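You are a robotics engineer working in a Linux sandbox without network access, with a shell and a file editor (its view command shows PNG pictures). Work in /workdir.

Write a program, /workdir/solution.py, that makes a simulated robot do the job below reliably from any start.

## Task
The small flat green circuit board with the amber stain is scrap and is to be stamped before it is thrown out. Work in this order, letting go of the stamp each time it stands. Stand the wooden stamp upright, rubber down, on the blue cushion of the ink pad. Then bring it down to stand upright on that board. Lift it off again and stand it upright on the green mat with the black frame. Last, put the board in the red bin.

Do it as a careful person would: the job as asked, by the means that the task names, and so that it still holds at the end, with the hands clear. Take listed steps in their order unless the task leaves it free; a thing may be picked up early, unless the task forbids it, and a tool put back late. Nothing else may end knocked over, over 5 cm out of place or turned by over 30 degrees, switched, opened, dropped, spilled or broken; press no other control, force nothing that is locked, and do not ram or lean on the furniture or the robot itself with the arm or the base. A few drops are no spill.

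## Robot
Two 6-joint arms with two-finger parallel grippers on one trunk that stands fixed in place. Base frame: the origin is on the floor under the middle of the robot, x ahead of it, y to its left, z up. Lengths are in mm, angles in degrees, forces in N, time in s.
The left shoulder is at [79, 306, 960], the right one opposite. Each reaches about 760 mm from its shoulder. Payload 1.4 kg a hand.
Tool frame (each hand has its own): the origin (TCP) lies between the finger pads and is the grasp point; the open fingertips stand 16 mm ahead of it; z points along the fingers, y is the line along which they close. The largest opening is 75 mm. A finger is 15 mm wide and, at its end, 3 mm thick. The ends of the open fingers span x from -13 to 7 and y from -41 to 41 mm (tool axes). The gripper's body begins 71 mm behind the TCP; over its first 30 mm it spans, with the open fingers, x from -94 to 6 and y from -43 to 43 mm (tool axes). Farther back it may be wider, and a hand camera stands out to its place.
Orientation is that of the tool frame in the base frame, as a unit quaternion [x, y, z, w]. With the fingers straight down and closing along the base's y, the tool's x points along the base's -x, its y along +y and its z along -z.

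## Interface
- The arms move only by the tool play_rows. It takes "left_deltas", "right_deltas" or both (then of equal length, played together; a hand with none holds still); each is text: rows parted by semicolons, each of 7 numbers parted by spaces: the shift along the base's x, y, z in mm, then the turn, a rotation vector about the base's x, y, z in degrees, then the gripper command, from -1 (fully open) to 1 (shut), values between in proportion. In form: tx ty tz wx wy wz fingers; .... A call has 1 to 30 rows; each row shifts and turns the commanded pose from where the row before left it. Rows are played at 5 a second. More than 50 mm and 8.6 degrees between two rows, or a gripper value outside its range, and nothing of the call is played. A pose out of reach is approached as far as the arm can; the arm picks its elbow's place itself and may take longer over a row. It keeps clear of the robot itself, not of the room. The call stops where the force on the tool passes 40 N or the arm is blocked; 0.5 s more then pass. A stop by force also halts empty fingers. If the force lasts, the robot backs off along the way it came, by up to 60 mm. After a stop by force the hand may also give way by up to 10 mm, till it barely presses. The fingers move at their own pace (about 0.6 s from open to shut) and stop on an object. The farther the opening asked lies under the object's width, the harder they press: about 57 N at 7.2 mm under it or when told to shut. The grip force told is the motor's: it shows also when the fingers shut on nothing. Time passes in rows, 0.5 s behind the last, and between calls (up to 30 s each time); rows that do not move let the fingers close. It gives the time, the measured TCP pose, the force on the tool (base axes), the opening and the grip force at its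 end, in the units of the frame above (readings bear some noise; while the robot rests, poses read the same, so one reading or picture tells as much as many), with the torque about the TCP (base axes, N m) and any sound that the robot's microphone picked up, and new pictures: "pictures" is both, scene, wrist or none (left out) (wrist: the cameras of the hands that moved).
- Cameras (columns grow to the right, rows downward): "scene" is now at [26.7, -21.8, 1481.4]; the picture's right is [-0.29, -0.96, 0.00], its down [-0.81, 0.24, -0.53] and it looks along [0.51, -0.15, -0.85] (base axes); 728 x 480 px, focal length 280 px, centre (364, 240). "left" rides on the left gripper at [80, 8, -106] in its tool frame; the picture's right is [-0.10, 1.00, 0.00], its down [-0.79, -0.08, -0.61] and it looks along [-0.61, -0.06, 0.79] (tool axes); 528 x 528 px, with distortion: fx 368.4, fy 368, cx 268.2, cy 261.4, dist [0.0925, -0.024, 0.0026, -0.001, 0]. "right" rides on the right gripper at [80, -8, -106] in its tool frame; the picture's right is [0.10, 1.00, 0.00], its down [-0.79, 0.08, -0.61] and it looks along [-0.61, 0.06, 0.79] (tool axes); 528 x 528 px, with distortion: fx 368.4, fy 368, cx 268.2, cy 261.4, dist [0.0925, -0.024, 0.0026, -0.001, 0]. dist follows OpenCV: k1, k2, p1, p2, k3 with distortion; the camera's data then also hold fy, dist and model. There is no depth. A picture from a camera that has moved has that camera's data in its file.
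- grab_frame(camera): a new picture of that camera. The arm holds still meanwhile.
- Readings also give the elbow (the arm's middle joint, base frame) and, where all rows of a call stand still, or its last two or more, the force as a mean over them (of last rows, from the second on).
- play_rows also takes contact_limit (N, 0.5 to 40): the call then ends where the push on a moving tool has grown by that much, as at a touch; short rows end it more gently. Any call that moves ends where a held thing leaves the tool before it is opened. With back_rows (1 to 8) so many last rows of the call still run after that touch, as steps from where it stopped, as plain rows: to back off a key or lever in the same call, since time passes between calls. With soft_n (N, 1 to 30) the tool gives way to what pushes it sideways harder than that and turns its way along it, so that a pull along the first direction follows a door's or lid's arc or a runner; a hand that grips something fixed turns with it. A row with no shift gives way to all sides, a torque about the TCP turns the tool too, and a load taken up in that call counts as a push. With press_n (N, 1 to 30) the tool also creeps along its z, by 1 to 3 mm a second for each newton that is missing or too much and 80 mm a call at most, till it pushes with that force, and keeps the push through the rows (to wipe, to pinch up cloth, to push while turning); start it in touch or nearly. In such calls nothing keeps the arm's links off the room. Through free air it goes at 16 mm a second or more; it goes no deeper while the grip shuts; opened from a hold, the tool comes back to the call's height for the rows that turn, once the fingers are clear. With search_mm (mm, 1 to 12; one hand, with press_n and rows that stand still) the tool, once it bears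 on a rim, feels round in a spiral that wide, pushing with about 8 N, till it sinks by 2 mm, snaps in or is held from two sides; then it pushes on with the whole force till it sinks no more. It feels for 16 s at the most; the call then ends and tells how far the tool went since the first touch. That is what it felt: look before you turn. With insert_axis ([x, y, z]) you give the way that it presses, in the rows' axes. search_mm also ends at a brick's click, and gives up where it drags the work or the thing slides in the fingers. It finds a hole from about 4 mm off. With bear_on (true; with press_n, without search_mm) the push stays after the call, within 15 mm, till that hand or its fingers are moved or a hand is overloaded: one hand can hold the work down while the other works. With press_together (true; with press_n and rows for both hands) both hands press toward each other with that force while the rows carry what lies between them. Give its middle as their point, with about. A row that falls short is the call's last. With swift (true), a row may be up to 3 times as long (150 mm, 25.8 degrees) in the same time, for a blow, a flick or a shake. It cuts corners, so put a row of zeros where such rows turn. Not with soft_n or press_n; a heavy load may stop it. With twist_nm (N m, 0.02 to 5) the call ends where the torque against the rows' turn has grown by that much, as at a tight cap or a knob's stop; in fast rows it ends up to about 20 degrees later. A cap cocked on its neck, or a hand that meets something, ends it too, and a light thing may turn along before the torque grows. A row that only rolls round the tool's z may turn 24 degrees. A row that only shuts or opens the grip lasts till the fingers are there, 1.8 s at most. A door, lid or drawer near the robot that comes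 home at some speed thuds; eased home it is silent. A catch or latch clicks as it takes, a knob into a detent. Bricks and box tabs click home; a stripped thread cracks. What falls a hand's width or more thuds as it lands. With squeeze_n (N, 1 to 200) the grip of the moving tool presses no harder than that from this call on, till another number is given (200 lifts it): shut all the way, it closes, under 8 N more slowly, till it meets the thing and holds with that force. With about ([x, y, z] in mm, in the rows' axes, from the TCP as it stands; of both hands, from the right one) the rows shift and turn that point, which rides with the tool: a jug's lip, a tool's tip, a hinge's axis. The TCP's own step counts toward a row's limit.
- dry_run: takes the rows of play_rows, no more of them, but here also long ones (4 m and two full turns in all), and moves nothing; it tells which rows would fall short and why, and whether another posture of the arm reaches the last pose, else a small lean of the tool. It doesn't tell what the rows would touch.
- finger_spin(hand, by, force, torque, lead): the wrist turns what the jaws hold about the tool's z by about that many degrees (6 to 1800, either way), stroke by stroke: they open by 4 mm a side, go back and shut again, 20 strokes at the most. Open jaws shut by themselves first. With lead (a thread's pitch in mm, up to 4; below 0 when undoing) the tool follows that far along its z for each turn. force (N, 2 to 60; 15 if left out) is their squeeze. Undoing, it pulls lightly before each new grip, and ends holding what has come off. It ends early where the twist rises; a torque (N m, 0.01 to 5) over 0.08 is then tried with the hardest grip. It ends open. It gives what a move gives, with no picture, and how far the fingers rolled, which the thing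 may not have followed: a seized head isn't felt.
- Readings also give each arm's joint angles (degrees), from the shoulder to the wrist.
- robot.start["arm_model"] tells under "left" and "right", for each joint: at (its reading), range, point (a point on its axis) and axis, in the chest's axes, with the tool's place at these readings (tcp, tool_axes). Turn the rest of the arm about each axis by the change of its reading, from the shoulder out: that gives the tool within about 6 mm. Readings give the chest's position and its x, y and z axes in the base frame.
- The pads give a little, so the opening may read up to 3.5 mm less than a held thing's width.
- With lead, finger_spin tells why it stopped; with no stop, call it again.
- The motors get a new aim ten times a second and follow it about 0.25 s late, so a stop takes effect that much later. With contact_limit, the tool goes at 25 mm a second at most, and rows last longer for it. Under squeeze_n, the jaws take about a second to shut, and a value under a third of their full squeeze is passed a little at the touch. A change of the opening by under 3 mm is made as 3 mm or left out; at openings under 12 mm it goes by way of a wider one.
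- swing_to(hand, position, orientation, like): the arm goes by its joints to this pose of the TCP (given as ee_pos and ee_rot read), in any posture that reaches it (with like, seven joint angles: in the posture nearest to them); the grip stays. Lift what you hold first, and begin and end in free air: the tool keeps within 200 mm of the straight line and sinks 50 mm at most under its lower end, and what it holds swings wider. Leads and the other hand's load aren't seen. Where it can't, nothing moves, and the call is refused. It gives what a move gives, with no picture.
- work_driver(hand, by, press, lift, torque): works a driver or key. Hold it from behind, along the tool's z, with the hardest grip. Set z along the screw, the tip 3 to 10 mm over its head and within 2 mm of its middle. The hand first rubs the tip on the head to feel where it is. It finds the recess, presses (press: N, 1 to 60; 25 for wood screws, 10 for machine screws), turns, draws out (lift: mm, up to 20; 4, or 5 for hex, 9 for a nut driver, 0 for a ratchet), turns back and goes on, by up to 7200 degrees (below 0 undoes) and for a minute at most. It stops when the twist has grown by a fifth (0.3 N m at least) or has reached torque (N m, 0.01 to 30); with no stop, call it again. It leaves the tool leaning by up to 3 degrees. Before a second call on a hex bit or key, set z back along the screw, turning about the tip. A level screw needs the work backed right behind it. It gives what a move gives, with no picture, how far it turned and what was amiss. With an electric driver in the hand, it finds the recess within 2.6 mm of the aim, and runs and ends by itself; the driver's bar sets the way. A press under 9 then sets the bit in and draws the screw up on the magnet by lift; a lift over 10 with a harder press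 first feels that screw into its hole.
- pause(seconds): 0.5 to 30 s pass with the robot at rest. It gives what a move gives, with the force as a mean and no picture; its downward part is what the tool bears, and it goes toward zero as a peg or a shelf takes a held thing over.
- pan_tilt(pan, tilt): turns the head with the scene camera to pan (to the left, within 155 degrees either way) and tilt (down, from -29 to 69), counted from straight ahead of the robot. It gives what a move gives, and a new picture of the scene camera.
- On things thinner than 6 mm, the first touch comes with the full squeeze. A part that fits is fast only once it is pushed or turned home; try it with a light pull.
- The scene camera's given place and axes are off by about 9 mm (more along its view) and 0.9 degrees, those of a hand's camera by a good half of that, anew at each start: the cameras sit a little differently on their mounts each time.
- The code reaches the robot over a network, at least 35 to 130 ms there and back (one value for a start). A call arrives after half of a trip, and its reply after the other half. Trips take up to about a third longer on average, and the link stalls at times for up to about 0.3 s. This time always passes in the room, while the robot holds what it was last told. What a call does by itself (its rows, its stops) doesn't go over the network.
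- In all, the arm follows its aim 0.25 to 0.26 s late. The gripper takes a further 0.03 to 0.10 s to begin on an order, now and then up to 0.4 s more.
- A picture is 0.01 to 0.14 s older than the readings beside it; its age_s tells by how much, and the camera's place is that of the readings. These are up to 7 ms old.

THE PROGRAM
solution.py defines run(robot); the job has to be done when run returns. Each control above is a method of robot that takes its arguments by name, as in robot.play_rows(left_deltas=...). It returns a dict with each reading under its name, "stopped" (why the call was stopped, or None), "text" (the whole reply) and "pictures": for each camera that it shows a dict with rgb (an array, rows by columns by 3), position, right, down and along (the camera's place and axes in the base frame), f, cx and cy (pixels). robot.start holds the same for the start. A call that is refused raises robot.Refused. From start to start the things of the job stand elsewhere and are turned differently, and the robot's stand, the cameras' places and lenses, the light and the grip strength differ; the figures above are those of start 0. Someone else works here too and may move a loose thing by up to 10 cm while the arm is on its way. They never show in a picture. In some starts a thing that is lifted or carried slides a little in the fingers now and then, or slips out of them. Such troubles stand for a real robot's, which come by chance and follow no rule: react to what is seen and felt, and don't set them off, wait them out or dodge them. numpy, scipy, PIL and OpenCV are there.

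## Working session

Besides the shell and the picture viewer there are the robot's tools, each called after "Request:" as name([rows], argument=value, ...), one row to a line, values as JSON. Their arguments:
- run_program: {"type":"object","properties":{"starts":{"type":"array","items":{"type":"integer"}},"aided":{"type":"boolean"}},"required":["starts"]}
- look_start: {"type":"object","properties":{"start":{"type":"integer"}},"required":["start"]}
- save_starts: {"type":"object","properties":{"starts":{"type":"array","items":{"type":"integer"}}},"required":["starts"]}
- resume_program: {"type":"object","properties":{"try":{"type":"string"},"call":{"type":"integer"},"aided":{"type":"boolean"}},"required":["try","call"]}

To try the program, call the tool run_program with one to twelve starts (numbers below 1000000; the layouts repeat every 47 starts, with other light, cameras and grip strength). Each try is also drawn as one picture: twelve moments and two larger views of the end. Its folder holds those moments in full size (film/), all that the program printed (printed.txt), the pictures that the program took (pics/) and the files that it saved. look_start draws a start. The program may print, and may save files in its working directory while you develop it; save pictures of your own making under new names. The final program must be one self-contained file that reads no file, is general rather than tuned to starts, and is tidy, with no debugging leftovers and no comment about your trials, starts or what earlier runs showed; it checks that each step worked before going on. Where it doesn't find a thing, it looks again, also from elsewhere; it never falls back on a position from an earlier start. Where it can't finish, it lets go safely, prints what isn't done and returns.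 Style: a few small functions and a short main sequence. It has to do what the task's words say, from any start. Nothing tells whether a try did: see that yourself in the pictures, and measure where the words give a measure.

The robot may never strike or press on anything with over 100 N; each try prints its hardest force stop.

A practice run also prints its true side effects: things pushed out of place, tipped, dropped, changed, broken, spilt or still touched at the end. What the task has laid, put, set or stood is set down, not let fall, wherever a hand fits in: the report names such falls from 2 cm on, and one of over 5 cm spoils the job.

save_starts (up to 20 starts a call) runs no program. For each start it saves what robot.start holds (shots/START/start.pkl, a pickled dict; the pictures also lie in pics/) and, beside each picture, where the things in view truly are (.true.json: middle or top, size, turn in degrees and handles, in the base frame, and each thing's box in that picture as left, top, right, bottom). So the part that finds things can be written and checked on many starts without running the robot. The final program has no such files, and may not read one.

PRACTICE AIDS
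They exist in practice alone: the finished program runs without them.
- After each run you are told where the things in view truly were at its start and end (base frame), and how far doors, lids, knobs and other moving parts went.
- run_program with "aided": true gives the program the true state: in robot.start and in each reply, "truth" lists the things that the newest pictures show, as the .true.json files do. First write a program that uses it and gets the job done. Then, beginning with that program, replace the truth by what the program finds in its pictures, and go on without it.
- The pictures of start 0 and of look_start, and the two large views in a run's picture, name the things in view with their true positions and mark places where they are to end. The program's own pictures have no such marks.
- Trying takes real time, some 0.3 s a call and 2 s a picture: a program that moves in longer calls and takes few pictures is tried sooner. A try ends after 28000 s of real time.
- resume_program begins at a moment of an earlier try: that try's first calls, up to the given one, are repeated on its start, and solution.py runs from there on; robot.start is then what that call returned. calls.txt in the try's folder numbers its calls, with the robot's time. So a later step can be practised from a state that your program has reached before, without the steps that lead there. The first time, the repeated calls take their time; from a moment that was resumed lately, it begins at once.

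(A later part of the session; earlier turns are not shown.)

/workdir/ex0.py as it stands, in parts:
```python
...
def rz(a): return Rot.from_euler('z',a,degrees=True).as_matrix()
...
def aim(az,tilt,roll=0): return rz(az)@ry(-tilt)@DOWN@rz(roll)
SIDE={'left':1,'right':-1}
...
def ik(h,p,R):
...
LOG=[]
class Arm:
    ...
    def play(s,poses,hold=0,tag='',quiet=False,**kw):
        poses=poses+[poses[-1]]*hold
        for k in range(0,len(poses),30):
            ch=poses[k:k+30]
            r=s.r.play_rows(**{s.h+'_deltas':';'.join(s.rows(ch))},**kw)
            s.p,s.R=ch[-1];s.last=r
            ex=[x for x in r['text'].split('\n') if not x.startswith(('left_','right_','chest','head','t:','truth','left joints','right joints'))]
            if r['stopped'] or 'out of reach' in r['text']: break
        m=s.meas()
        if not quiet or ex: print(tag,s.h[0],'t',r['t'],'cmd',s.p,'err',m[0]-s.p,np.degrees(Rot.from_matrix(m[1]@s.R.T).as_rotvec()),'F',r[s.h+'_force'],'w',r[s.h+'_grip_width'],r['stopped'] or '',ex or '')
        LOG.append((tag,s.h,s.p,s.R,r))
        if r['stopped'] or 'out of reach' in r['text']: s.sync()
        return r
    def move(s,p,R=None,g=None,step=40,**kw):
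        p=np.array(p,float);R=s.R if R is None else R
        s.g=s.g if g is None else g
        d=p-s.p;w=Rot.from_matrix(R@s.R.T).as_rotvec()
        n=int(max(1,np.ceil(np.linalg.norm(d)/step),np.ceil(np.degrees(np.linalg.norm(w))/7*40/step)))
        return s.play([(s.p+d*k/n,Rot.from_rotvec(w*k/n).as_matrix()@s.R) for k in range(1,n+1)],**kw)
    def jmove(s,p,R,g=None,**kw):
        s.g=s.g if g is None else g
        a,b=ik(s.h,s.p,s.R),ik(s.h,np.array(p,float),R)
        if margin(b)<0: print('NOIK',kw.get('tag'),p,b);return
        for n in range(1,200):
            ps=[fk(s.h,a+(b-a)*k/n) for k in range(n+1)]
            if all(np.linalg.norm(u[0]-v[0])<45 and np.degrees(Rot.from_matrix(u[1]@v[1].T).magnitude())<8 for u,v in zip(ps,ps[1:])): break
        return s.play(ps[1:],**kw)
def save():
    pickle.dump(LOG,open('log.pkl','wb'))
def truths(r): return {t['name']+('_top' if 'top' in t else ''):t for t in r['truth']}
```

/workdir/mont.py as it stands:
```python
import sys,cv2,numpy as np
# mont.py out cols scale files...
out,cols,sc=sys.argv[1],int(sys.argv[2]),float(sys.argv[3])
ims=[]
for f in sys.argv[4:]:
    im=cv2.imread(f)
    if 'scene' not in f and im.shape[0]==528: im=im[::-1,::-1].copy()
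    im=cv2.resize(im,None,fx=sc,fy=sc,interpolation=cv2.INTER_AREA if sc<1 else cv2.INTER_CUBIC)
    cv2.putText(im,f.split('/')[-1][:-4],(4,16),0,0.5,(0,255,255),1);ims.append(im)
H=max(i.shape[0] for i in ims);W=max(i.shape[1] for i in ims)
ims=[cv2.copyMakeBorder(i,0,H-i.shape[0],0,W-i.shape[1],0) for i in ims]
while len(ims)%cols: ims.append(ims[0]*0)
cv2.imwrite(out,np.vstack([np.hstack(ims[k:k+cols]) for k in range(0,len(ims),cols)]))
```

```bash
cd /workdir; cat > cal.py <<'E'
from ex0 import *
import cv2,sys
from scipy.optimize import least_squares
from scipy.ndimage import map_coordinates
np.set_printoptions(precision=1,suppress=True,linewidth=200)
def camof(p): return np.array(p['position']),Rot.from_matrix(np.array([p['right'],p['down'],p['along']]).T).as_matrix()
def proj(p,c,R,X):
    Y=(X-c)@R
    K=np.array([[p['f'],0,p['cx']],[0,p.get('fy',p['f']),p['cy']],[0,0,1]])
    return cv2.projectPoints(np.ascontiguousarray(Y),np.zeros(3),np.zeros(3),K,np.array(p.get('dist',np.zeros(5)),float))[0][:,0]
def rect(c,yaw,a,b,z,step=4):
    P=[];N=[]
    for n,l,h in (((1,0),b,a),((-1,0),b,a),((0,1),a,b),((0,-1),a,b)):
        n=np.array([*n,0.]);t=np.array([-n[1],n[0],0])
        for s in np.arange(-l/2+3,l/2-2,step): P.append(n*h/2+t*s);N.append(n)
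    return np.array(P)@rz(yaw).T+[c[0],c[1],z],np.array(N)@rz(yaw).T
def feat(rgb):
    f=cv2.GaussianBlur(rgb.astype(np.float32),(0,0),0.8)
    return {'blue':f[...,2]-f[...,0],'green':f[...,1]-f[...,0],'red':f[...,0]-f[...,1]}
def gmask(L,h):
    ims=np.array([l[4]['pictures'][h]['rgb'] for l in L if h in l[4].get('pictures',{})])
    m=np.percentile(ims.max(3),85,axis=0)<120
    return cv2.dilate(m.astype(np.uint8),np.ones((9,9)))>0
def truecam(p,T,gm):
    c0,R0=camof(p);F=feat(p['rgb'])
    M=[('blue',*rect(T['ink pad_top']['top'],T['ink pad_top']['yaw'],96,58,899)),('green',*rect(T['freshly soldered board']['centre'],T['freshly soldered board']['yaw'],160,100,889)),('green',*rect(T['cleaning jig']['centre'],90,240,180,887))]
    x=np.zeros(6)
    cam=lambda x:(c0+x[:3],Rot.from_rotvec(np.radians(x[3:])).as_matrix()@R0)
    for rad in (45,30,15,6,3):
        c,R=cam(x);PP=[];UU=[];NN=[]
        for k,P,N in M:
            Y=(P-c)@R;ok=(Y[:,2]>40)&(np.hypot(Y[:,0],Y[:,1])<1.3*Y[:,2])
            if not ok.any(): continue
            P,N=P[ok],N[ok]
            u=proj(p,c,R,P);t=proj(p,c,R,P+np.cross(N,[0,0,1]))-u;n=np.c_[-t[:,1],t[:,0]];n/=np.linalg.norm(n,axis=1)[:,None]
            n*=np.sign(((proj(p,c,R,P+N)-u)*n).sum(1))[:,None]
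            s=np.arange(-rad-1,rad+1.01,.25);g=u[:,None]+n[:,None]*s[None,:,None]
            v=map_coordinates(F[k],[g[...,1],g[...,0]],order=1,cval=np.nan);v[map_coordinates(gm.astype(float),[g[...,1],g[...,0]],order=0)>0]=np.nan
            d=np.nan_to_num(v[:,:-8]-v[:,8:]);j=d.argmax(1);ok=(d.max(1)>10)&(j>0)&(j<d.shape[1]-1)
            PP.append(P[ok]);UU.append((u+n*s[j+4][:,None])[ok]);NN.append(n[ok])
        if not PP: return
        P,U,N=map(np.vstack,(PP,UU,NN))
        if len(P)<30: return
        f=lambda x:np.r_[((proj(p,*cam(x),P)-U)*N).sum(1),x[:3]/20,x[3:]/10]
        o=least_squares(f,x,loss='cauchy',f_scale=max(.7,rad/8));x=o.x
    sd=np.sqrt(np.diag(np.linalg.inv(o.jac.T@o.jac)))
    return x,cam(x),len(P),np.median(abs(o.fun)),sd
if __name__=='__main__':
  for d in sys.argv[1:]:
    L=pickle.load(open(d+'/log.pkl','rb'));T={}
    for l in L: T.update(truths(l[4]))
    G={h:gmask(L,h) for h in SIDE};out=[]
    print(d)
    for i,(tag,h,_,_,r) in enumerate(L):
        if tag=='head':
            o=truecam(r['pictures']['scene'],T,np.zeros((480,728),bool));print('scene',o[0],o[3],o[4])
        if h and h in r.get('pictures',{}):
            p=r['pictures'][h];o=truecam(p,T,G[h])
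            if o is None or o[3]>.6 or o[4][3:].max()>.5: continue
            x,(c,R),n,res,sd=o;c0,R0=camof(p);E=R@R0.T
            tp=np.array(r[h+'_ee_pos']);Rt=Rot.from_quat(r[h+'_ee_rot']).as_matrix()
            dt=c+E@(tp-c0)-tp;q=ik(h,tp,Rt)
            out.append((i,h,q,dt,x[3:],c,R,sd))
            print(h[0],tag[:3],q.round().astype(int),'dTCP',dt,'rot(arm)',rz(-q[0])@x[3:],'tool',Rt.T@x[3:],n,'%.1f %.2f'%(res,sd[3:].max()))
    pickle.dump(out,open(d+'/cams.pkl','wb'))
E
python3 cal.py runs/007_start1 runs/007_start21 runs/007_start24
```

```text
runs/007_start1
scene [-18.9  -7.6  12.3  -0.3  -0.    0.1] 0.23403051590651303 [1.4 2.6 2.6 0.2 0.2 0.1]
l sta [13 28 64 79 11 49] dTCP [ 5.2 -9.8 -9.2] rot(arm) [-1.  -0.9  0.4] tool [-0.1 -1.3 -0.4] 115 0.3 0.22
l pad [-12  32  56  82   0  -1] dTCP [  6.2  -0.3 -12.8] rot(arm) [-0.2 -2.8  0.2] tool [ 0.2 -2.8 -0.3] 115 0.2 0.40
l pad [-8 31 59 81 11 49] dTCP [ 3.4 -7.1 -6.1] rot(arm) [-0.4 -1.6  0.1] tool [-0.9 -1.3  0.1] 301 0.3 0.08
l pad [-13  -4 107  42  -1  -1] dTCP [ 4.2 -3.   1.3] rot(arm) [-0.3 -1.  -0.2] tool [ 0.4 -1.  -0.1] 209 0.3 0.11
l pad [-32  -4 110  41 -32 -39] dTCP [ 9.3  7.8 -0.8] rot(arm) [-1.7 -1.4 -1.2] tool [ 2.4  0.4 -0.7] 140 0.4 0.23
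l pad [  7  -5 110  41  32  39] dTCP [ 4.7 -6.   1.2] rot(arm) [-0.2 -1.  -0.1] tool [-0.3 -0.8  0.5] 331 0.4 0.13
l pad [-12 -29 135  19   0   0] dTCP [9.5 1.7 1.3] rot(arm) [-0.8 -1.1 -1.1] tool [ 1.3 -1.1 -0. ] 231 0.4 0.12
l boa [-42  17  83  44   0   0] dTCP [ 0.9 -2.6  1.5] rot(arm) [ 0.  -0.9  0.1] tool [-0.1 -0.9 -0. ] 302 0.2 0.08
l boa [-57  16  88  41 -29 -35] dTCP [ 0.3 -2.4  0.6] rot(arm) [-0.3 -0.8  0.1] tool [ 0.5 -0.4 -0.6] 317 0.3 0.11
l boa [-28  16  88  41  30  35] dTCP [ 0.2 -4.4  1.8] rot(arm) [ 0.2 -0.9 -0. ] tool [-0.5 -0.5  0.5] 239 0.2 0.11
l boa [-42  -5 119  11   1   0] dTCP [ 1.1 -3.1  4. ] rot(arm) [-0.  -0.7 -0.1] tool [ 0.1 -0.7  0. ] 310 0.3 0.09
l mat [-33  40  59  26   0   0] dTCP [ 1.4 -1.8  1.5] rot(arm) [-0.2 -0.7 -0.6] tool [ 0.6 -0.7  0.2] 139 0.2 0.30
r bin [  1   9  89  73 -11 -50] dTCP [-3.3 -9.4 11.3] rot(arm) [-1.9 -2.8  0.5] tool [ 3.1 -0.2 -1.3] 220 0.3 0.14
r bin [-21 -22 122  51 -37 -48] dTCP [ -6.2 -10.7   6.7] rot(arm) [-1.4 -2.8 -0.1] tool [ 2.2 -0.3 -2.2] 370 0.3 0.16
r bin [ 35 -22 123  50  36  48] dTCP [-24.7   3.    8.1] rot(arm) [-0.7 -3.9 -0.3] tool [-1.9 -2.8  2.2] 178 0.5 0.30
r boa [ 30   0 104  41   0   0] dTCP [-8.  -3.2  9. ] rot(arm) [-1.7 -2.3 -0.5] tool [ 1.7 -2.3 -0.6] 364 0.4 0.08
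r boa [ 12   0 106  41 -32 -38] dTCP [-5.1 -7.6  6.6] rot(arm) [-1.7 -2.5 -0.2] tool [ 2.3 -0.4 -2. ] 297 0.3 0.10
r boa [ 48  -1 107  40  31  38] dTCP [-12.3   3.    7.2] rot(arm) [-1.6 -2.2 -0.3] tool [-0.1 -2.7  0.6] 336 0.3 0.11
r boa [ 31 -23 132  16   0   0] dTCP [-11.1  -2.1   9. ] rot(arm) [-1.4 -2.4 -0.8] tool [ 1.4 -2.4 -0.7] 366 0.5 0.10
r pad [61 48 38 57 27 31] dTCP [-3.7 11.1  0.5] rot(arm) [-2.3 -0.3 -1.3] tool [ 1.9 -1.8 -0.2] 106 0.2 0.38
r mat [  6  47  40  56 -27 -32] dTCP [-5.7 -5.5  4.3] rot(arm) [-1.5 -2.4 -0.6] tool [ 2.3 -0.8 -1.4] 157 0.2 0.13
r mat [29 46 41 55 27 31] dTCP [-13.6   3.7   5.8] rot(arm) [-1.5 -2.2 -0.4] tool [ 0.1 -2.6  0.5] 142 0.1 0.16
r mat [17 20 90 15  0  0] dTCP [-8.6 -3.1  7.5] rot(arm) [-0.9 -2.  -0.5] tool [ 0.9 -2.  -0.5] 154 0.2 0.26
runs/007_start21
scene [-4.2 -0.1 15.8 -0.7  0.5  0.1] 0.2404005308269465 [1.4 3.1 3.  0.3 0.2 0.1]
l sta [-4 31 58 81 11 49] dTCP [-4.5 -3.4 -1.7] rot(arm) [-1.4 -1.4  1.6] tool [-0.5 -1.9 -1.5] 264 0.2 0.15
l pad [-34  25  68  77   0   0] dTCP [-6.3 -2.7 -4.1] rot(arm) [-1.1 -1.1  1.8] tool [ 0.8 -1.  -2. ] 311 0.3 0.09
l pad [-29  23  71  77  11  49] dTCP [ -6.   -6.2 -11.2] rot(arm) [-1.3 -2.5  1.8] tool [-1.5 -2.6 -1.5] 190 0.4 0.17
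l pad [-39  22  71  77 -11 -49] dTCP [-5.6 -5.9 -5.7] rot(arm) [-1.  -1.5  1.4] tool [ 1.4 -0.2 -1.8] 225 0.3 0.13
l pad [-34 -10 112  43  -1   0] dTCP [-7.   1.1  2.4] rot(arm) [-1.2 -0.6 -0.3] tool [ 1.2 -0.6 -0.5] 323 0.3 0.10
l pad [-56 -11 115  44 -34 -42] dTCP [-7.9 -5.9 -3.6] rot(arm) [-1.1 -1.6  0.2] tool [ 1.3 -0.2 -1.5] 323 0.3 0.08
l pad [-12 -10 115  44  33  42] dTCP [-7.8 -3.2  2.2] rot(arm) [-0.9 -0.9  0.8] tool [-0.7 -1.3 -0.5] 360 0.3 0.09
l pad [-34 -37 139  23   0   0] dTCP [-8.3 -6.9 -0.7] rot(arm) [-0.6 -1.1  0.4] tool [ 0.  -1.1 -0.7] 347 0.3 0.14
l boa [-46  13  88  43   0   0] dTCP [-6.9 -0.5 -3. ] rot(arm) [-1.  -0.7  0.6] tool [ 0.5 -0.7 -1.1] 269 0.3 0.10
l boa [-62  13  92  41 -30 -36] dTCP [-7.8 -3.2 -6.3] rot(arm) [-1.2 -0.8  0.3] tool [ 0.8  0.3 -1.2] 345 0.3 0.09
l boa [-31  12  93  40  30  35] dTCP [-6.8  1.  -0.3] rot(arm) [-0.6 -0.5  0.4] tool [-0.2 -0.8 -0.3] 214 0.2 0.15
l boa [-46  -9 122  12   1   0] dTCP [-8.2 -0.7 -0.8] rot(arm) [-0.5 -0.6 -0.1] tool [ 0.4 -0.6 -0.4] 269 0.3 0.18
l mat [-33  40  59  25   0   0] dTCP [-3.2 -0.2 -2. ] rot(arm) [-1.2 -0.5 -0.8] tool [ 1.4 -0.5 -0.5] 146 0.2 0.25
r bin [ 0 22 71 77  0  0] dTCP [ -5.3 -41.9  27.3] rot(arm) [3.8 1.9 2.5] tool [-4.2  1.9 -1.8] 86 0.4 0.41
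r bin [ -5  21  73  76 -11 -49] dTCP [-19.4 -96.4  59.8] rot(arm) [1.5 5.9 0.1] tool [-5.3  2.7  1.3] 209 0.4 0.26
r bin [  0 -12 113  44   0   0] dTCP [ 0.1 -2.2  6.6] rot(arm) [ 0.7 -1.1 -2.2] tool [ 0.7 -1.2  2.3] 171 0.2 0.18
r bin [-22 -12 116  44 -33 -42] dTCP [0.9 1.3 4.8] rot(arm) [ 1.2  0.4 -1.9] tool [ 0.6 -0.7  2.1] 238 0.3 0.32
r bin [  1 -39 139  25   1   0] dTCP [ 77.   51.  -32.9] rot(arm) [ 1.3 -5.6 -2.7] tool [ 1.4 -5.5  2.7] 108 0.3 0.41
r boa [31 26 65 78  0  0] dTCP [1.4 1.7 3.4] rot(arm) [-1.2 -0.9 -2.3] tool [ 1.6 -0.9  2.1] 233 0.2 0.09
r boa [36 26 67 78 11 49] dTCP [ 1.6 -0.   3.2] rot(arm) [-1.5 -1.  -2.4] tool [ 0.8 -1.8  2.2] 275 0.2 0.12
r boa [ 26  25  68  78 -11 -49] dTCP [-1.2  3.3  4.1] rot(arm) [-1.1 -0.4 -2.2] tool [1.5 0.6 1.8] 217 0.3 0.11
r boa [ 31  -8 110  43   0   0] dTCP [-1.3 -0.1  5. ] rot(arm) [-0.1 -0.8 -2.3] tool [ 1.4 -0.8  1.8] 331 0.2 0.07
r boa [ 10  -8 113  43 -33 -40] dTCP [-2.4 -1.1  5.5] rot(arm) [ 0.2  0.3 -1.9] tool [1.1 0.1 1.6] 285 0.3 0.14
r boa [ 52  -9 113  43  33  41] dTCP [-1.5 -0.3  5.3] rot(arm) [-0.8 -1.6 -1.8] tool [ 0.8 -1.7  1.8] 332 0.3 0.09
r boa [ 31 -34 137  22   1   0] dTCP [-3.5  1.   4.5] rot(arm) [ 0.6 -1.  -1.9] tool [ 1.2 -1.   1.6] 352 0.4 0.09
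r pad [47  8 95 42  0  0] dTCP [ 2.  -0.8  1. ] rot(arm) [ 0.2 -1.4 -2.4] tool [ 1.3 -1.4  2.1] 146 0.2 0.23
r pad [ 31   8  98  40 -31 -36] dTCP [ 5.  14.5 -5.2] rot(arm) [ 0.9  1.  -0.8] tool [-0.4  0.   1.5] 74 0.2 0.36
r pad [63  7 98 40 30 36] dTCP [-0.7  0.5  1.7] rot(arm) [-0.8 -1.1 -1.7] tool [ 1.1 -1.4  1.4] 217 0.3 0.13
r pad [ 47 -14 126  13   0   0] dTCP [-1.6 -1.1  3.4] rot(arm) [ 0.6 -0.7 -1.6] tool [ 1.  -0.7  1.4] 149 0.3 0.26
r mat [  6  46  42  55 -27 -32] dTCP [-0.5 -0.7  4.1] rot(arm) [ 0.8  0.3 -2.1] tool [ 0.9 -0.3  2. ] 152 0.1 0.15
r mat [29 47 39 57 28 32] dTCP [-2.1  0.4  4.9] rot(arm) [-0.2 -1.7 -1.9] tool [ 0.7 -1.4  2. ] 137 0.0 0.15
r mat [18 21 90 15  0  0] dTCP [-0.9 -0.3  5.1] rot(arm) [ 1.4 -0.5 -1.6] tool [ 0.5 -0.5  2.1] 154 0.2 0.22
runs/007_start24
scene [ 1.6 12.1 -0.6 -1.1  0.6 -0.8] 0.2559584211843331 [1.4 3.  2.9 0.3 0.2 0.1]
l sta [-16  22  72  76   0   0] dTCP [-0.3 -7.3 -6.8] rot(arm) [ 1.9 -1.2  2.2] tool [-2.3 -1.2 -1.8] 110 0.3 0.27
l sta [-10  22  73  76  11  49] dTCP [-5.9 -0.   6.8] rot(arm) [ 2.1 -0.   1.8] tool [-1.8  1.6 -1.4] 157 0.2 0.14
l pad [-34  25  67  78   0   0] dTCP [-1.5  1.1  3.5] rot(arm) [ 2.7 -0.   1.9] tool [-3.  -0.  -1.4] 227 0.2 0.10
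l pad [-29  25  69  78  11  49] dTCP [-3.4 -3.6 -6.4] rot(arm) [ 1.9 -1.8  1.4] tool [-2.9  0.2 -0.7] 168 0.3 0.19
l pad [-39  24  69  77 -11 -49] dTCP [-1.   1.7  1.9] rot(arm) [2.6 0.2 1.6] tool [-2.2 -1.9 -1.1] 171 0.3 0.18
l pad [-34  -9 111  43   0   0] dTCP [-2.1 -0.3  0.2] rot(arm) [1.6 0.1 2.1] tool [-2.5  0.1 -0.8] 301 0.3 0.10
l pad [-55  -9 113  43 -33 -41] dTCP [-1.6  2.1  1.2] rot(arm) [ 2.  -0.   1.9] tool [-2.2 -1.6 -0.5] 294 0.3 0.08
l pad [-13  -9 114  43  33  41] dTCP [-0.4  3.1  1.5] rot(arm) [1.3 0.9 1.6] tool [-1.2  1.6 -1.1] 336 0.3 0.10
l pad [-33 -36 138  23   1   0] dTCP [-3.6  0.6 -0.9] rot(arm) [1.2 0.1 2.7] tool [-2.9  0.2 -0.6] 326 0.3 0.13
l boa [-52  14  87  43   0   0] dTCP [-1.6  6.7  1.2] rot(arm) [1.5 0.5 2.3] tool [-2.6  0.5 -1. ] 217 0.4 0.13
l boa [-67  14  92  40 -30 -35] dTCP [-1.9  3.9  0.3] rot(arm) [1.9 0.5 1.9] tool [-2.5 -1.  -0.1] 314 0.2 0.09
l boa [-37  13  92  40  29  35] dTCP [11.3 27.4  3. ] rot(arm) [-5.1  1.8 -0.5] tool [ 3.9 -2.3 -3. ] 112 0.3 0.35
l boa [-51  -8 122  12   1   0] dTCP [-2.6  6.7 -2.1] rot(arm) [1.  0.6 2.4] tool [-2.6  0.6 -0.6] 237 0.2 0.11
l mat [-33  40  59  26   0   0] dTCP [-3.7  2.6 -2.2] rot(arm) [0.4 0.7 1.6] tool [-1.5  0.7 -0.6] 149 0.2 0.24
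r bin [-20  28  64  79 -11 -49] dTCP [-1.6 -7.9  2.7] rot(arm) [-2.  -0.8  3.2] tool [ 1.1  1.1 -3.5] 148 0.2 0.26
r boa [29 14 81 74  0  0] dTCP [-3.1 -8.5  5.4] rot(arm) [-2.5 -0.3  2.8] tool [ 2.  -0.3 -3.2] 279 0.2 0.09
r boa [35 14 83 74 12 50] dTCP [-9.3 -3.2  4. ] rot(arm) [-1.9  0.7  2.7] tool [ 1.1 -1.  -3.1] 265 0.2 0.10
r boa [ 23  14  83  74 -11 -50] dTCP [ 4.7 -6.   5. ] rot(arm) [-2.8 -1.1  3. ] tool [ 1.8  1.5 -3.5] 251 0.3 0.11
r boa [ 29 -19 119  45   0   0] dTCP [-4.5 -9.5  2. ] rot(arm) [-3.2 -0.   1.5] tool [ 1.8 -0.  -3.1] 355 0.3 0.08
r boa [  4 -18 120  48 -35 -46] dTCP [ 0.9 -9.5 -0.6] rot(arm) [-3.  -2.2  1.4] tool [ 1.5  1.2 -3.5] 322 0.3 0.12
r boa [ 54 -18 121  47  35  45] dTCP [-7.1 -6.3 -0. ] rot(arm) [-2.5  1.5  1.4] tool [ 0.9 -1.2 -2.9] 310 0.2 0.07
r boa [ 30 -47 142  30   1   0] dTCP [-4.4 -7.3 -1.8] rot(arm) [-3.6 -0.2  0.4] tool [ 1.7 -0.3 -3.2] 370 0.4 0.10
r pad [46  8 95 42  0  0] dTCP [ 4.1 -0.7 -0.1] rot(arm) [-4.2  0.9  0.6] tool [ 3.1  0.9 -3. ] 137 0.4 0.27
r pad [ 30   7  98  40 -31 -37] dTCP [ 7.9  6.5 -8.3] rot(arm) [-2.9 -1.9  1.9] tool [ 1.   0.8 -3.7] 74 0.2 0.47
r pad [63  7 99 40 31 37] dTCP [-9.1 -4.8 -4.2] rot(arm) [-3.9  1.   0.6] tool [ 2.  -2.2 -2.9] 218 0.4 0.16
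r pad [ 47 -15 127  13   1   0] dTCP [ 1.8 -0.6 -0. ] rot(arm) [-4.2  1.1 -0.1] tool [ 2.5  1.  -3.4] 142 0.4 0.27
r mat [  6  47  38  57 -27 -31] dTCP [ 0.4 -8.4 -1.6] rot(arm) [-3.1 -1.4  1.1] tool [ 1.5  1.  -3.1] 159 0.1 0.13
r mat [29 47 39 56 28 32] dTCP [-9.3 -3.3  0.5] rot(arm) [-2.4  2.   1.1] tool [ 1.4 -0.  -3. ] 173 0.3 0.16
r mat [18 20 91 14  0  0] dTCP [-4.1 -7.3 -1.2] rot(arm) [-3.2  0.6  0.8] tool [ 1.2  0.5 -3. ] 167 0.3 0.21
```

```bash
cd /workdir; cat >> ex0.py <<'E'
def begin(robot):
    L,R=Arm(robot,'left'),Arm(robot,'right')
    LOG.append(('start','',0,0,robot.start))
    for a in (L,R):
        if a.p[2]<1000: a.move([a.p[0],a.p[1],1000],aim(0,5),quiet=True)
        a.jmove([200,SIDE[a.h]*520,1080],aim(SIDE[a.h]*55,30),quiet=True)
    r=robot.pan_tilt(pan=0,tilt=55);LOG.append(('head','',0,0,r))
    return L,R,truths(r)
def show(r,n):
    t=truths(r).get(n);print('   ',n,t and (t.get('centre'),t['yaw'],t.get('tilt'),t.get('foot_top_z')))
B='freshly soldered board'
E
cat > e4.py <<'E'
def run(robot):
    L,R,T=begin(robot)
    b=np.array(T[B]['centre'],float);yaw=(T[B]['yaw']+90)%180-90
    az=30+yaw/2;tilt=20
    RR=aim(az,tilt);tip=RR@[-3,0,16]
    R.jmove(b+[0,0,60]-tip,RR,pictures='wrist')
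    R.move(b+[0,0,20]-tip,hold=2)
    R.move(b+[0,0,-20]-tip,step=4,contact_limit=6,tag='touch',pictures='wrist')
    R.move(R.p,hold=2,tag='stay')
    for i in range(4): r=R.move(R.p-[0,0,3],hold=2,tag='press')
    # pure turn
    c=R.p+tip
    r=R.play([(c-rz(-yaw/2*k/6)@tip,rz(-yaw/2*k/6)@RR) for k in range(1,7)],hold=1,pictures='both',tag='turn');show(r,B)
    RR=R.R;tip=RR@[-3,0,16]
    d=np.array([335-b[0],20,0])
    r=R.play([(c+d*k/16-rz(-yaw/2*k/16)@tip,rz(-yaw/2*k/16)@RR) for k in range(1,17)],hold=1,pictures='both',tag='drag');show(r,B)
    r=R.move(R.p+[0,0,60],pictures='both');show(r,B)
    R.jmove([270,-30,960],aim(10,60,-90),pictures='both',hold=1)
    r=R.move([262,-40,915],aim(10,68,-90),pictures='both',hold=1);show(r,B)
    save()
E
cat ex0.py e4.py > solution.py
```

```text
(no output)
```

Request:
run_program(starts=[1], aided=true)

```text
start 1: the program ran to its end; ended at 30 s after 16 calls; force stops 0; side effects: none; picture: runs/008_start1/film.png
truly, at the start (base frame, mm): rubber stamp middle [488.0, 361.0, 924.0], turned 64.0 degrees; ink pad top [493.0, 203.0, 899.0], turned 160.0 degrees; freshly soldered board middle [464.0, -64.0, 887.0], turned 136.0 degrees; cleaning jig middle [690.0, -100.0, 889.0], turned -90.0 degrees; red reject bin top [414.0, -255.0, 888.0], turned -150.0 degrees; red reject bin middle [413.0, -256.0, 907.0], turned -150.0 degrees; ink pad middle [481.0, 169.0, 893.0], turned 160.0 degrees; route card middle [620.0, 350.0, 886.0], turned -90.0 degrees; driver spindle middle [655.0, -455.0, 916.0], slid to -0.0 (shut 0.0, open 8.0); hexagon socket middle [655.0, -431.0, 916.0], turned to 0.0 degrees (shut 0.0, open 360.0); steel screw middle [636.0, -345.0, 891.0], turned -41.0 degrees
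truly, at the end (base frame, mm): rubber stamp middle [488.0, 361.0, 924.0], turned 64.0 degrees; ink pad top [493.0, 203.0, 899.0], turned 160.0 degrees; freshly soldered board middle [347.0, -44.0, 887.0], turned 164.0 degrees; cleaning jig middle [690.0, -100.0, 889.0], turned -90.0 degrees; red reject bin top [414.0, -255.0, 888.0], turned -150.0 degrees; red reject bin middle [413.0, -256.0, 907.0], turned -150.0 degrees; ink pad middle [481.0, 169.0, 893.0], turned 160.0 degrees
truly, parts that move: driver spindle slides from 0 (shut) to 8 (open) mm: -0 at the start, -0 to -0 on the way, -0 at the end; hexagon socket turns from 0 (shut) to 360 (open) degrees: 0 at the start, 0 to 0 on the way, 0 at the end; feed rate dial turns from -45 (shut) to 45 (open) degrees: -45 at the start, -45 to -45 on the way, -45 at the end; bowl feeder switch turns from -12 (shut) to 12 (open) degrees: -12 at the start, -12 to -12 on the way, -12 at the end
 r t 9.4 cmd [455.8 -65.2 961. ] err [-1.2 -0.6 -0.5] [0.2 0.1 0.2] F [1.2, 2.0, 0.6] w 75.1  
 r t 10.8 cmd [455.8 -65.2 921. ] err [0.6 1.8 1.5] [ 0.4 -0.3  0.2] F [1.5, 1.0, 1.6] w 75.1  
touch r t 13.1 cmd [455.8 -65.2 881. ] err [-1.6  0.6 25.1] [ 0.2 -0.3  0.3] F [-3.3, -1.2, -0.6] w 75.1 stopped in row 9 (right hand): the force on the tool changed by as much as was asked; the commanded pose now lies on the row's line, as far along as the tool got ["stopped in row 9 (right hand): the force on the tool changed by as much as was asked; the commanded pose now lies on the row's line, as far along as the tool got"]
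stay r t 14.3 cmd [454.2 -64.6 906.1] err [ 0.9 -0.3  0.3] [ 0.  -0.1 -0.1] F [-1.7, 0.4, 0.6] w 75.1  
press r t 15.4 cmd [454.2 -64.6 903.1] err [2.2 0.1 2.9] [ 0.2 -0.3 -0.1] F [0.2, 0.0, 1.7] w 75.1  
press r t 16.6 cmd [454.2 -64.6 900.1] err [2.4 0.5 3.9] [ 0.3 -0.5 -0.2] F [1.0, 1.0, 2.0] w 75.1  
press r t 17.8 cmd [454.2 -64.6 897.1] err [2.6 0.4 6.8] [ 0.3 -0.5 -0.2] F [3.1, 2.7, 4.5] w 75.1  
press r t 18.9 cmd [454.2 -64.6 894.1] err [2.8 0.7 9.5] [ 0.3 -0.6 -0.2] F [3.8, 1.0, 6.4] w 75.1  
turn r t 20.9 cmd [455.2 -67.6 894.1] err [12.4  6.6  9.9] [ 1.7 -2.5 -1. ] F [1.9, 2.0, 3.8] w 75.1  
    freshly soldered board ([466.0, -63.0, 887.0], 138.0, 0, [885.0, 890.0])
drag r t 24.9 cmd [328.3 -50.  894.1] err [19.5  9.1 10.8] [ 2.4 -3.5 -1.2] F [3.2, 1.3, 5.3] w 74.7  
    freshly soldered board ([352.0, -43.0, 888.0], 160.0, 2, [883.0, 893.0])
 r t 25.8 cmd [328.3 -50.  954.1] err [ 2.7 -3.1 -8.5] [-1.1  0.4 -0.7] F [-0.3, -0.5, -2.8] w 75.1  
    freshly soldered board ([347.0, -44.0, 887.0], 164.0, 0, [885.0, 890.0])
 r t 28.6 cmd [270. -30. 960.] err [ 1.3  0.3 -4.3] [-0.3  0.6 -0.2] F [0.0, 3.9, -0.4] w 75.1  
 r t 29.8 cmd [262. -40. 915.] err [ 2.3  2.1 -0.4] [ 0.8  0.2 -0.3] F [-0.1, -0.9, 2.3] w 75.1  
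    freshly soldered board ([347.0, -44.0, 887.0], 164.0, 0, [885.0, 890.0])
```

```bash
cd /workdir; P=runs/008_start1/pics; python3 mont.py v/a.png 3 1 $(ls $P/*.png | grep -v 000_ | tail -8 | grep right) $(ls $P/*.png | tail -5 | grep scene | sed -n '1p;3p')
```

```text
(no output)
```

View /workdir/v/a.png

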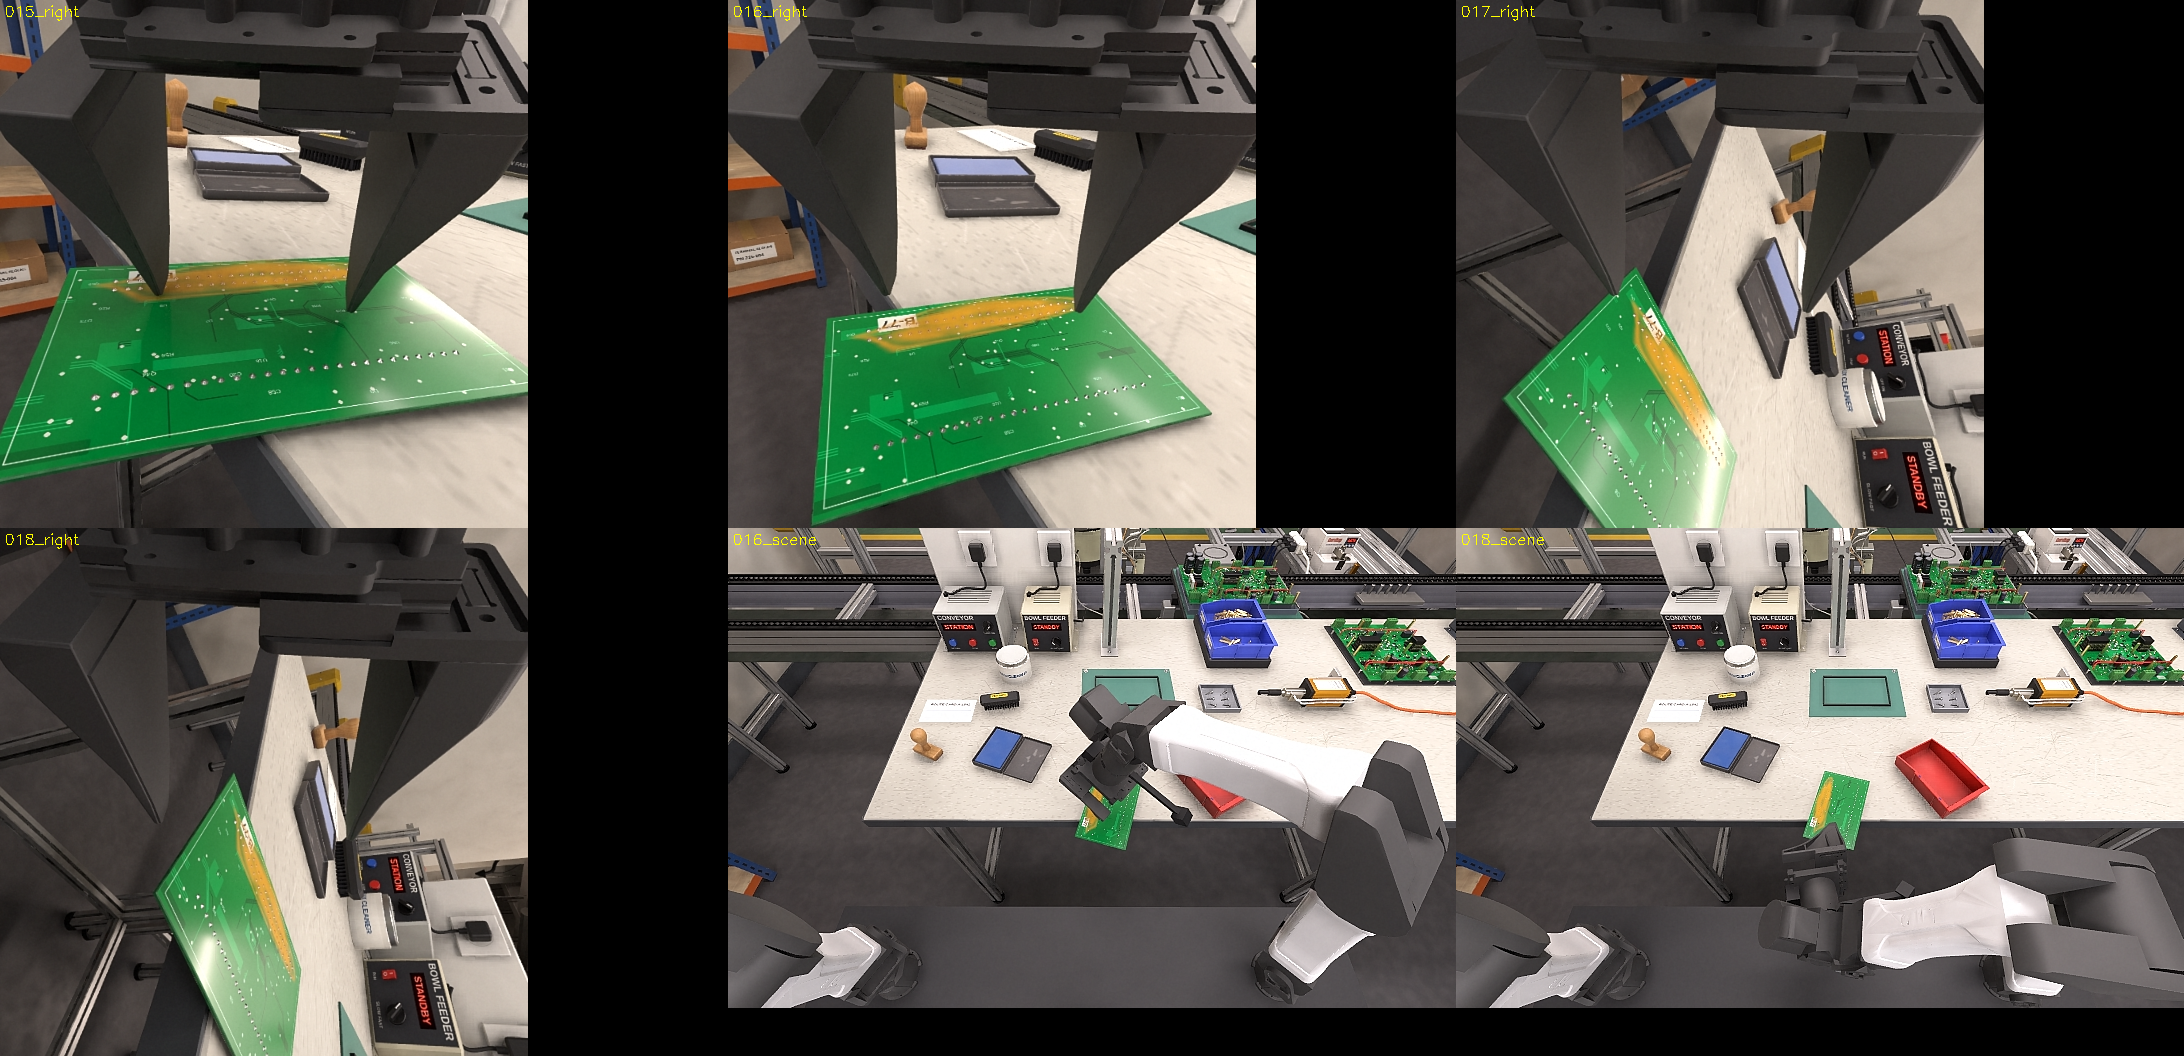

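```bash
cd /workdir; cat > e5.py <<'E'
def run(robot):
    L,R,T=begin(robot)
    for rate,dist,press in ((0.3,90,8),(0.5,-90,8),(0.7,90,8),(1.0,-70,8),(0.5,90,4),(0.5,-90,16)):
        b=np.array(T[B]['centre'],float);yaw=T[B]['yaw']
        turn=rate*dist
        RR=aim(30-turn/2,25);tip=RR@[-3,0,16]
        R.jmove(b+[0,0,40]-tip,RR,quiet=True)
        R.move(b+[0,0,15]-tip,quiet=True)
        R.move(b+[0,0,-20]-tip,step=4,contact_limit=5,tag='touch',quiet=True)
        R.move(R.p-[0,0,press],hold=1,quiet=True)
        c=R.p+tip;d=np.array([dist*.5,dist*.85,0]);n=12
        r=R.play([(c+d*k/n-rz(turn*k/n)@tip,rz(turn*k/n)@RR) for k in range(1,n+1)],hold=1,tag='drag')
        r=R.move(R.p+[0,0,50],pictures='wrist',quiet=True);T=truths(r)
        print('RES rate',rate,'press',press,'asked',turn,d,'got',(T[B]['yaw']-yaw+90)%180-90,np.array(T[B]['centre'])-b)
    T=truths(LOG[1][4])
    for a,nm,h,back in ((R,'red reject bin',150,60),(L,'rubber stamp',85,30)):
      t=np.array(T[nm]['centre']);base=np.array([60,300*SIDE[a.h]]);az0=np.degrees(np.arctan2(*(t[:2]-base)[::-1]))
      for az,tilt,hh,bk in ((0,0,h,0),(-60,10,h,back),(60,10,h,back),(0,45,h,back+100),(-35,45,h-20,back+100),(35,45,h-20,back+100)):
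        a.jmove(np.array([t[0],t[1],885+hh])-rz(az0+az)@[bk,0,0],aim(az0+az,tilt),pictures='wrist',hold=1,tag=nm,quiet=True)
    for g in (0,0.5,1): L.move(L.p,g=g,hold=4,pictures='wrist',tag='fing')
    save()
E
sed -i "s/'right joints'))\]/'right joints','stopped in'))]/; s/r\['stopped'\] or '',ex/(r['stopped'] or '')[:60],ex/" ex0.py; cat ex0.py e5.py > solution.py
```

```text
(no output)
```

Request:
run_program(starts=[10,29], aided=true)

```text
start 10: the program ran to its end; ended at 89 s after 52 calls; force stops 0; side effects: none; picture: runs/009_start10/film.png
truly, at the start (base frame, mm): rubber stamp middle [469.0, 357.0, 924.0], turned 63.0 degrees; ink pad top [507.0, 169.0, 899.0], turned -4.0 degrees; freshly soldered board middle [478.0, -90.0, 887.0], turned -140.0 degrees; cleaning jig middle [690.0, -100.0, 889.0], turned -90.0 degrees; red reject bin middle [476.0, -476.0, 907.0], turned 99.0 degrees; ink pad middle [510.0, 205.0, 893.0], turned -4.0 degrees; route card middle [620.0, 350.0, 886.0], turned -90.0 degrees; hexagon socket middle [655.0, -431.0, 916.0], turned to 0.0 degrees (shut 0.0, open 360.0); grey screw dish middle [660.0, -330.0, 892.0], turned -90.0 degrees; driver spindle middle [655.0, -455.0, 916.0], slid to -0.0 (shut 0.0, open 8.0); amber standoff driver middle [673.0, -570.0, 913.0], turned -180.0 degrees; antistatic brush middle [640.0, 93.0, 902.0], turned -80.0 degrees
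truly, at the end (base frame, mm): rubber stamp middle [469.0, 357.0, 924.0], turned 63.0 degrees; ink pad top [507.0, 169.0, 899.0], turned -4.0 degrees; freshly soldered board middle [497.0, -105.0, 887.0], turned -150.0 degrees; cleaning jig middle [690.0, -100.0, 889.0], turned -90.0 degrees; red reject bin top [476.0, -477.0, 888.0], turned 99.0 degrees; ink pad middle [510.0, 205.0, 893.0], turned -4.0 degrees; red reject bin middle [476.0, -476.0, 907.0], turned 99.0 degrees; route card middle [620.0, 350.0, 886.0], turned -90.0 degrees; antistatic brush middle [640.0, 93.0, 902.0], turned -80.0 degrees; driver spindle middle [655.0, -455.0, 916.0], slid to -0.0 (shut 0.0, open 8.0); hexagon socket middle [655.0, -431.0, 916.0], turned to 0.0 degrees (shut 0.0, open 360.0); amber standoff driver middle [673.0, -570.0, 913.0], turned -180.0 degrees; steel screw middle [657.0, -345.0, 891.0], turned -17.0 degrees; grey screw dish middle [660.0, -330.0, 892.0], turned -90.0 degrees; steel screw middle [658.0, -309.0, 891.0], turned -29.0 degrees; steel screw middle [679.0, -346.0, 891.0], turned 7.0 degrees
truly, parts that move: hexagon socket turns from 0 (shut) to 360 (open) degrees: 0 at the start, 0 to 0 on the way, 0 at the end; driver spindle slides from 0 (shut) to 8 (open) mm: -0 at the start, -0 to -0 on the way, -0 at the end; feed rate dial turns from -45 (shut) to 45 (open) degrees: -45 at the start, -45 to -45 on the way, -45 at the end; bowl feeder switch turns from -12 (shut) to 12 (open) degrees: -12 at the start, -12 to -12 on the way, -12 at the end; green send button slides from 0 (shut) to 4 (open) mm: -0 at the start, -0 to -0 on the way, -0 at the end; conveyor main switch turns from -45 (shut) to 45 (open) degrees: 45 at the start, 45 to 45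 on the way, 45 at the end; blue return button slides from 0 (shut) to 4 (open) mm: -0 at the start, -0 to -0 on the way, -0 at the end; red stop button slides from 0 (shut) to 4 (open) mm: -0 at the start, -0 to -0 on the way, -0 at the end
drag r t 18.6 cmd [520.2 -17.1 904.2] err [ 1.1 -2.3  8.8] [ 0.3 -0.8 -0.6] F [-6.7, -4.4, -0.1] w 74.9  
RES rate 0.3 press 8 asked 27.0 [45.  76.5  0. ] got -7.0 [32. 57.  0.]
drag r t 27.5 cmd [ 452.2 -111.6  904.4] err [10.2 10.5  6.7] [ 2.1 -1.5  0.8] F [3.7, 3.1, 2.8] w 74.9  
RES rate 0.5 press 8 asked -45.0 [-45.  -76.5   0. ] got -1.0 [-17. -43.   0.]
drag r t 35.9 cmd [537.7  -6.4 903.9] err [ 0.4 -5.5 10.8] [-0.5 -1.7 -2.1] F [-3.0, -2.5, 3.4] w 74.9  
 r t 36.7 cmd [537.7  -6.4 953.9] err [ -5.5  -9.2 -52.3] [-2.   0.6 -2.1] F [-0.4, -1.7, -1.7] w 74.9  ["right hand out of reach, approached as far as the arm can: row 1 (row 1: the arm can't take that pose from this posture; short by 19.0 mm and 0.0 degrees)"]
RES rate 0.7 press 8 asked 62.99999999999999 [45.  76.5  0. ] got 1.0 [14. 32.  0.]
drag r t 43.8 cmd [462.7 -97.  904.3] err [8.3 7.1 6.7] [ 1.9 -2.3  0.9] F [7.1, 4.5, 3.6] w 74.9  
RES rate 1.0 press 8 asked -70.0 [-35.  -59.5   0. ] got 1.0 [  5. -19.   0.]
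drag r t 51.6 cmd [551.8   2.6 911.7] err [ -3.3 -13.6  15.5] [ 1.  -2.9 -9.2] F [-4.4, -3.1, 1.5] w 74.9  ["right hand out of reach, approached as far as the arm can: row 10 (row 10: the arm can't take that pose from this posture; short by 4.0 mm and 1.0 degrees)"]
 r t 52.3 cmd [548.5 -11.  977.2] err [-10.5  -5.5 -74.7] [-2.3  4.1  0.1] F [0.0, 0.0, 0.0] w 74.9  ["right hand out of reach, approached as far as the arm can: row 1 (row 1: the arm can't take that pose from this posture; short by 24.0 mm and 0.0 degrees)"]
RES rate 0.5 press 4 asked 45.0 [45.  76.5  0. ] got 0.0 [1. 0. 0.]
drag r t 59.7 cmd [ 459.9 -136.5  896.4] err [13.5 15.3 13.7] [ 3.1 -4.1  1. ] F [3.9, 1.7, 3.8] w 74.9  
RES rate 0.5 press 16 asked -45.0 [-45.  -76.5   0. ] got -4.0 [-16. -42.   0.]
NOIK red reject bin [ 476. -476. 1035.] None
NOIK red reject bin [ 468.6 -416.5 1035. ] None
NOIK red reject bin [ 428.1 -512.2 1035. ] None
NOIK rubber stamp [469. 357. 970.] [ 7.9 47.7 39.3 93.  -0.  -0. ]
fing l t 85.8 cmd [373.8 268.4 950. ] err [-2.7 -0.6 -5.9] [-0.4  1.1 -0.4] F [-0.1, 0.5, -0.8] w 38.0  
fing l t 87.6 cmd [373.8 268.4 950. ] err [-3.1 -0.6 -5.5] [-0.2  1.1 -0.2] F [-0.1, 0.9, 0.1] w 19.1  
fing l t 89.4 cmd [373.8 268.4 950. ] err [-3.  -0.1 -5.5] [-0.2  1.1 -0.2] F [-1.1, 1.6, -0.3] w 0.0

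start 29: the program ran to its end; ended at 80 s after 50 calls; force stops 0; side effects: none; picture: runs/009_start29/film.png
truly, at the start (base frame, mm): rubber stamp middle [540.0, 328.0, 924.0], turned -112.0 degrees; ink pad top [528.0, 62.0, 899.0], turned 57.0 degrees; freshly soldered board middle [456.0, -83.0, 887.0], turned 168.0 degrees; cleaning jig middle [690.0, -150.0, 889.0], turned -90.0 degrees; red reject bin top [488.0, -437.0, 888.0], turned -88.0 degrees; red reject bin middle [488.0, -438.0, 907.0], turned -88.0 degrees; route card middle [620.0, 300.0, 886.0], turned -90.0 degrees; grey screw dish middle [660.0, -380.0, 892.0], turned -90.0 degrees; hexagon socket middle [655.0, -481.0, 916.0], turned to 0.0 degrees (shut 0.0, open 360.0); ink pad middle [498.0, 82.0, 893.0], turned 57.0 degrees; driver spindle middle [655.0, -505.0, 916.0], slid to -0.0 (shut 0.0, open 8.0); antistatic brush middle [640.0, 118.0, 902.0], turned -80.0 degrees; amber standoff driver middle [673.0, -620.0, 913.0], turned -180.0 degrees
truly, at the end (base frame, mm): rubber stamp middle [540.0, 328.0, 924.0], turned -112.0 degrees; ink pad top [528.0, 62.0, 899.0], turned 57.0 degrees; freshly soldered board middle [468.0, -205.0, 887.0], turned 87.0 degrees; cleaning jig middle [690.0, -150.0, 889.0], turned -90.0 degrees; red reject bin top [488.0, -437.0, 888.0], turned -88.0 degrees; red reject bin middle [488.0, -438.0, 907.0], turned -88.0 degrees; ink pad middle [498.0, 82.0, 893.0], turned 57.0 degrees; route card middle [620.0, 300.0, 886.0], turned -90.0 degrees; antistatic brush middle [640.0, 118.0, 902.0], turned -80.0 degrees; hexagon socket middle [655.0, -481.0, 916.0], turned to 0.0 degrees (shut 0.0, open 360.0); driver spindle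 middle [655.0, -505.0, 916.0], slid to -0.0 (shut 0.0, open 8.0); flux cleaner pot middle [760.0, 98.0, 918.0], turned -90.0 degrees; grey screw dish middle [660.0, -380.0, 892.0], turned -90.0 degrees; steel screw middle [658.0, -359.0, 891.0], turned -29.0 degrees; amber standoff driver middle [673.0, -620.0, 913.0], turned -180.0 degrees; steel screw middle [679.0, -396.0, 891.0], turned 7.0 degrees
truly, parts that move: hexagon socket turns from 0 (shut) to 360 (open) degrees: 0 at the start, 0 to 0 on the way, 0 at the end; driver spindle slides from 0 (shut) to 8 (open) mm: -0 at the start, -0 to -0 on the way, -0 at the end; feed rate dial turns from -45 (shut) to 45 (open) degrees: -45 at the start, -45 to -45 on the way, -45 at the end; bowl feeder switch turns from -12 (shut) to 12 (open) degrees: -12 at the start, -12 to -12 on the way, -12 at the end; green send button slides from 0 (shut) to 4 (open) mm: -0 at the start, -0 to -0 on the way, -0 at the end; conveyor main switch turns from -45 (shut) to 45 (open) degrees: 45 at the start, 45 to 45 on the way, 45 at the end
drag r t 18.1 cmd [493.5 -11.8 904.4] err [ 3.4 -4.1  4.7] [-0.4 -1.  -1. ] F [-8.6, -6.3, -2.4] w 75.0  
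RES rate 0.3 press 8 asked 27.0 [45.  76.5  0. ] got 12.0 [67. 15.  0.]
drag r t 26.0 cmd [ 470.4 -147.2  901.1] err [9.5 7.2 8.3] [ 1.2 -2.7  1.3] F [3.7, 2.4, 2.4] w 75.0  
RES rate 0.5 press 8 asked -45.0 [-45.  -76.5   0. ] got -42.0 [-32. -67.   0.]
drag r t 34.4 cmd [530.1 -66.5 901.7] err [ 1.4 -4.1  6.3] [-0.5 -1.1 -0.8] F [-1.5, -1.7, 0.7] w 75.0  
RES rate 0.7 press 8 asked 62.99999999999999 [45.  76.5  0. ] got 45.0 [41. 57.  0.]
drag r t 42.2 cmd [ 486.7 -135.9  900.6] err [14.2  3.1  9. ] [ 0.7 -3.7  0.5] F [2.3, 1.0, 0.9] w 75.0  
RES rate 1.0 press 8 asked -70.0 [-35.  -59.5   0. ] got -53.0 [-33. -59.   0.]
drag r t 50.2 cmd [538.  -67.7 908.8] err [ 2.  -3.6  5.6] [ 0.1 -0.5 -0.5] F [-6.9, -3.7, -2.4] w 75.0  
RES rate 0.5 press 4 asked 45.0 [45.  76.5  0. ] got 0.0 [0. 0. 0.]
drag r t 58.7 cmd [ 448.9 -215.3  891.7] err [16.6  7.5 16.5] [ 1.9 -4.6  1.7] F [3.2, 1.9, 4.5] w 74.8  
RES rate 0.5 press 16 asked -45.0 [-45.  -76.5   0. ] got -43.0 [-31. -68.   0.]
NOIK red reject bin [ 488. -438. 1035.] None
NOIK red reject bin [ 475.4 -379.3 1035. ] [-12.6  47.5  22.  106.3   9.1  64.9]
NOIK red reject bin [ 443.5 -478.2 1035. ] [-23.1  47.5  22.  106.3  -9.1 -64.9]
NOIK rubber stamp [540. 328. 970.] None
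NOIK rubber stamp [523.5 353.1 970. ] [ 5.  56.  22.6 96.6  8.8 61.3]
NOIK rubber stamp [526.5 301.2 970. ] [  1.7  56.   22.6  96.6  -8.8 -61.3]
fing l t 76.0 cmd [438.  247.4 950. ] err [-3.  -0.2 -4.3] [-0.4  1.   0. ] F [-2.0, -0.1, -0.5] w 37.9  
fing l t 77.8 cmd [438.  247.4 950. ] err [-3.  -0.4 -4.2] [-0.4  1.   0. ] F [-2.3, 0.9, -0.7] w 19.1  
fing l t 79.5 cmd [438.  247.4 950. ] err [-2.9 -0.6 -4.2] [-0.5  0.9 -0.1] F [-1.4, 0.5, -0.6] w 0.0
```

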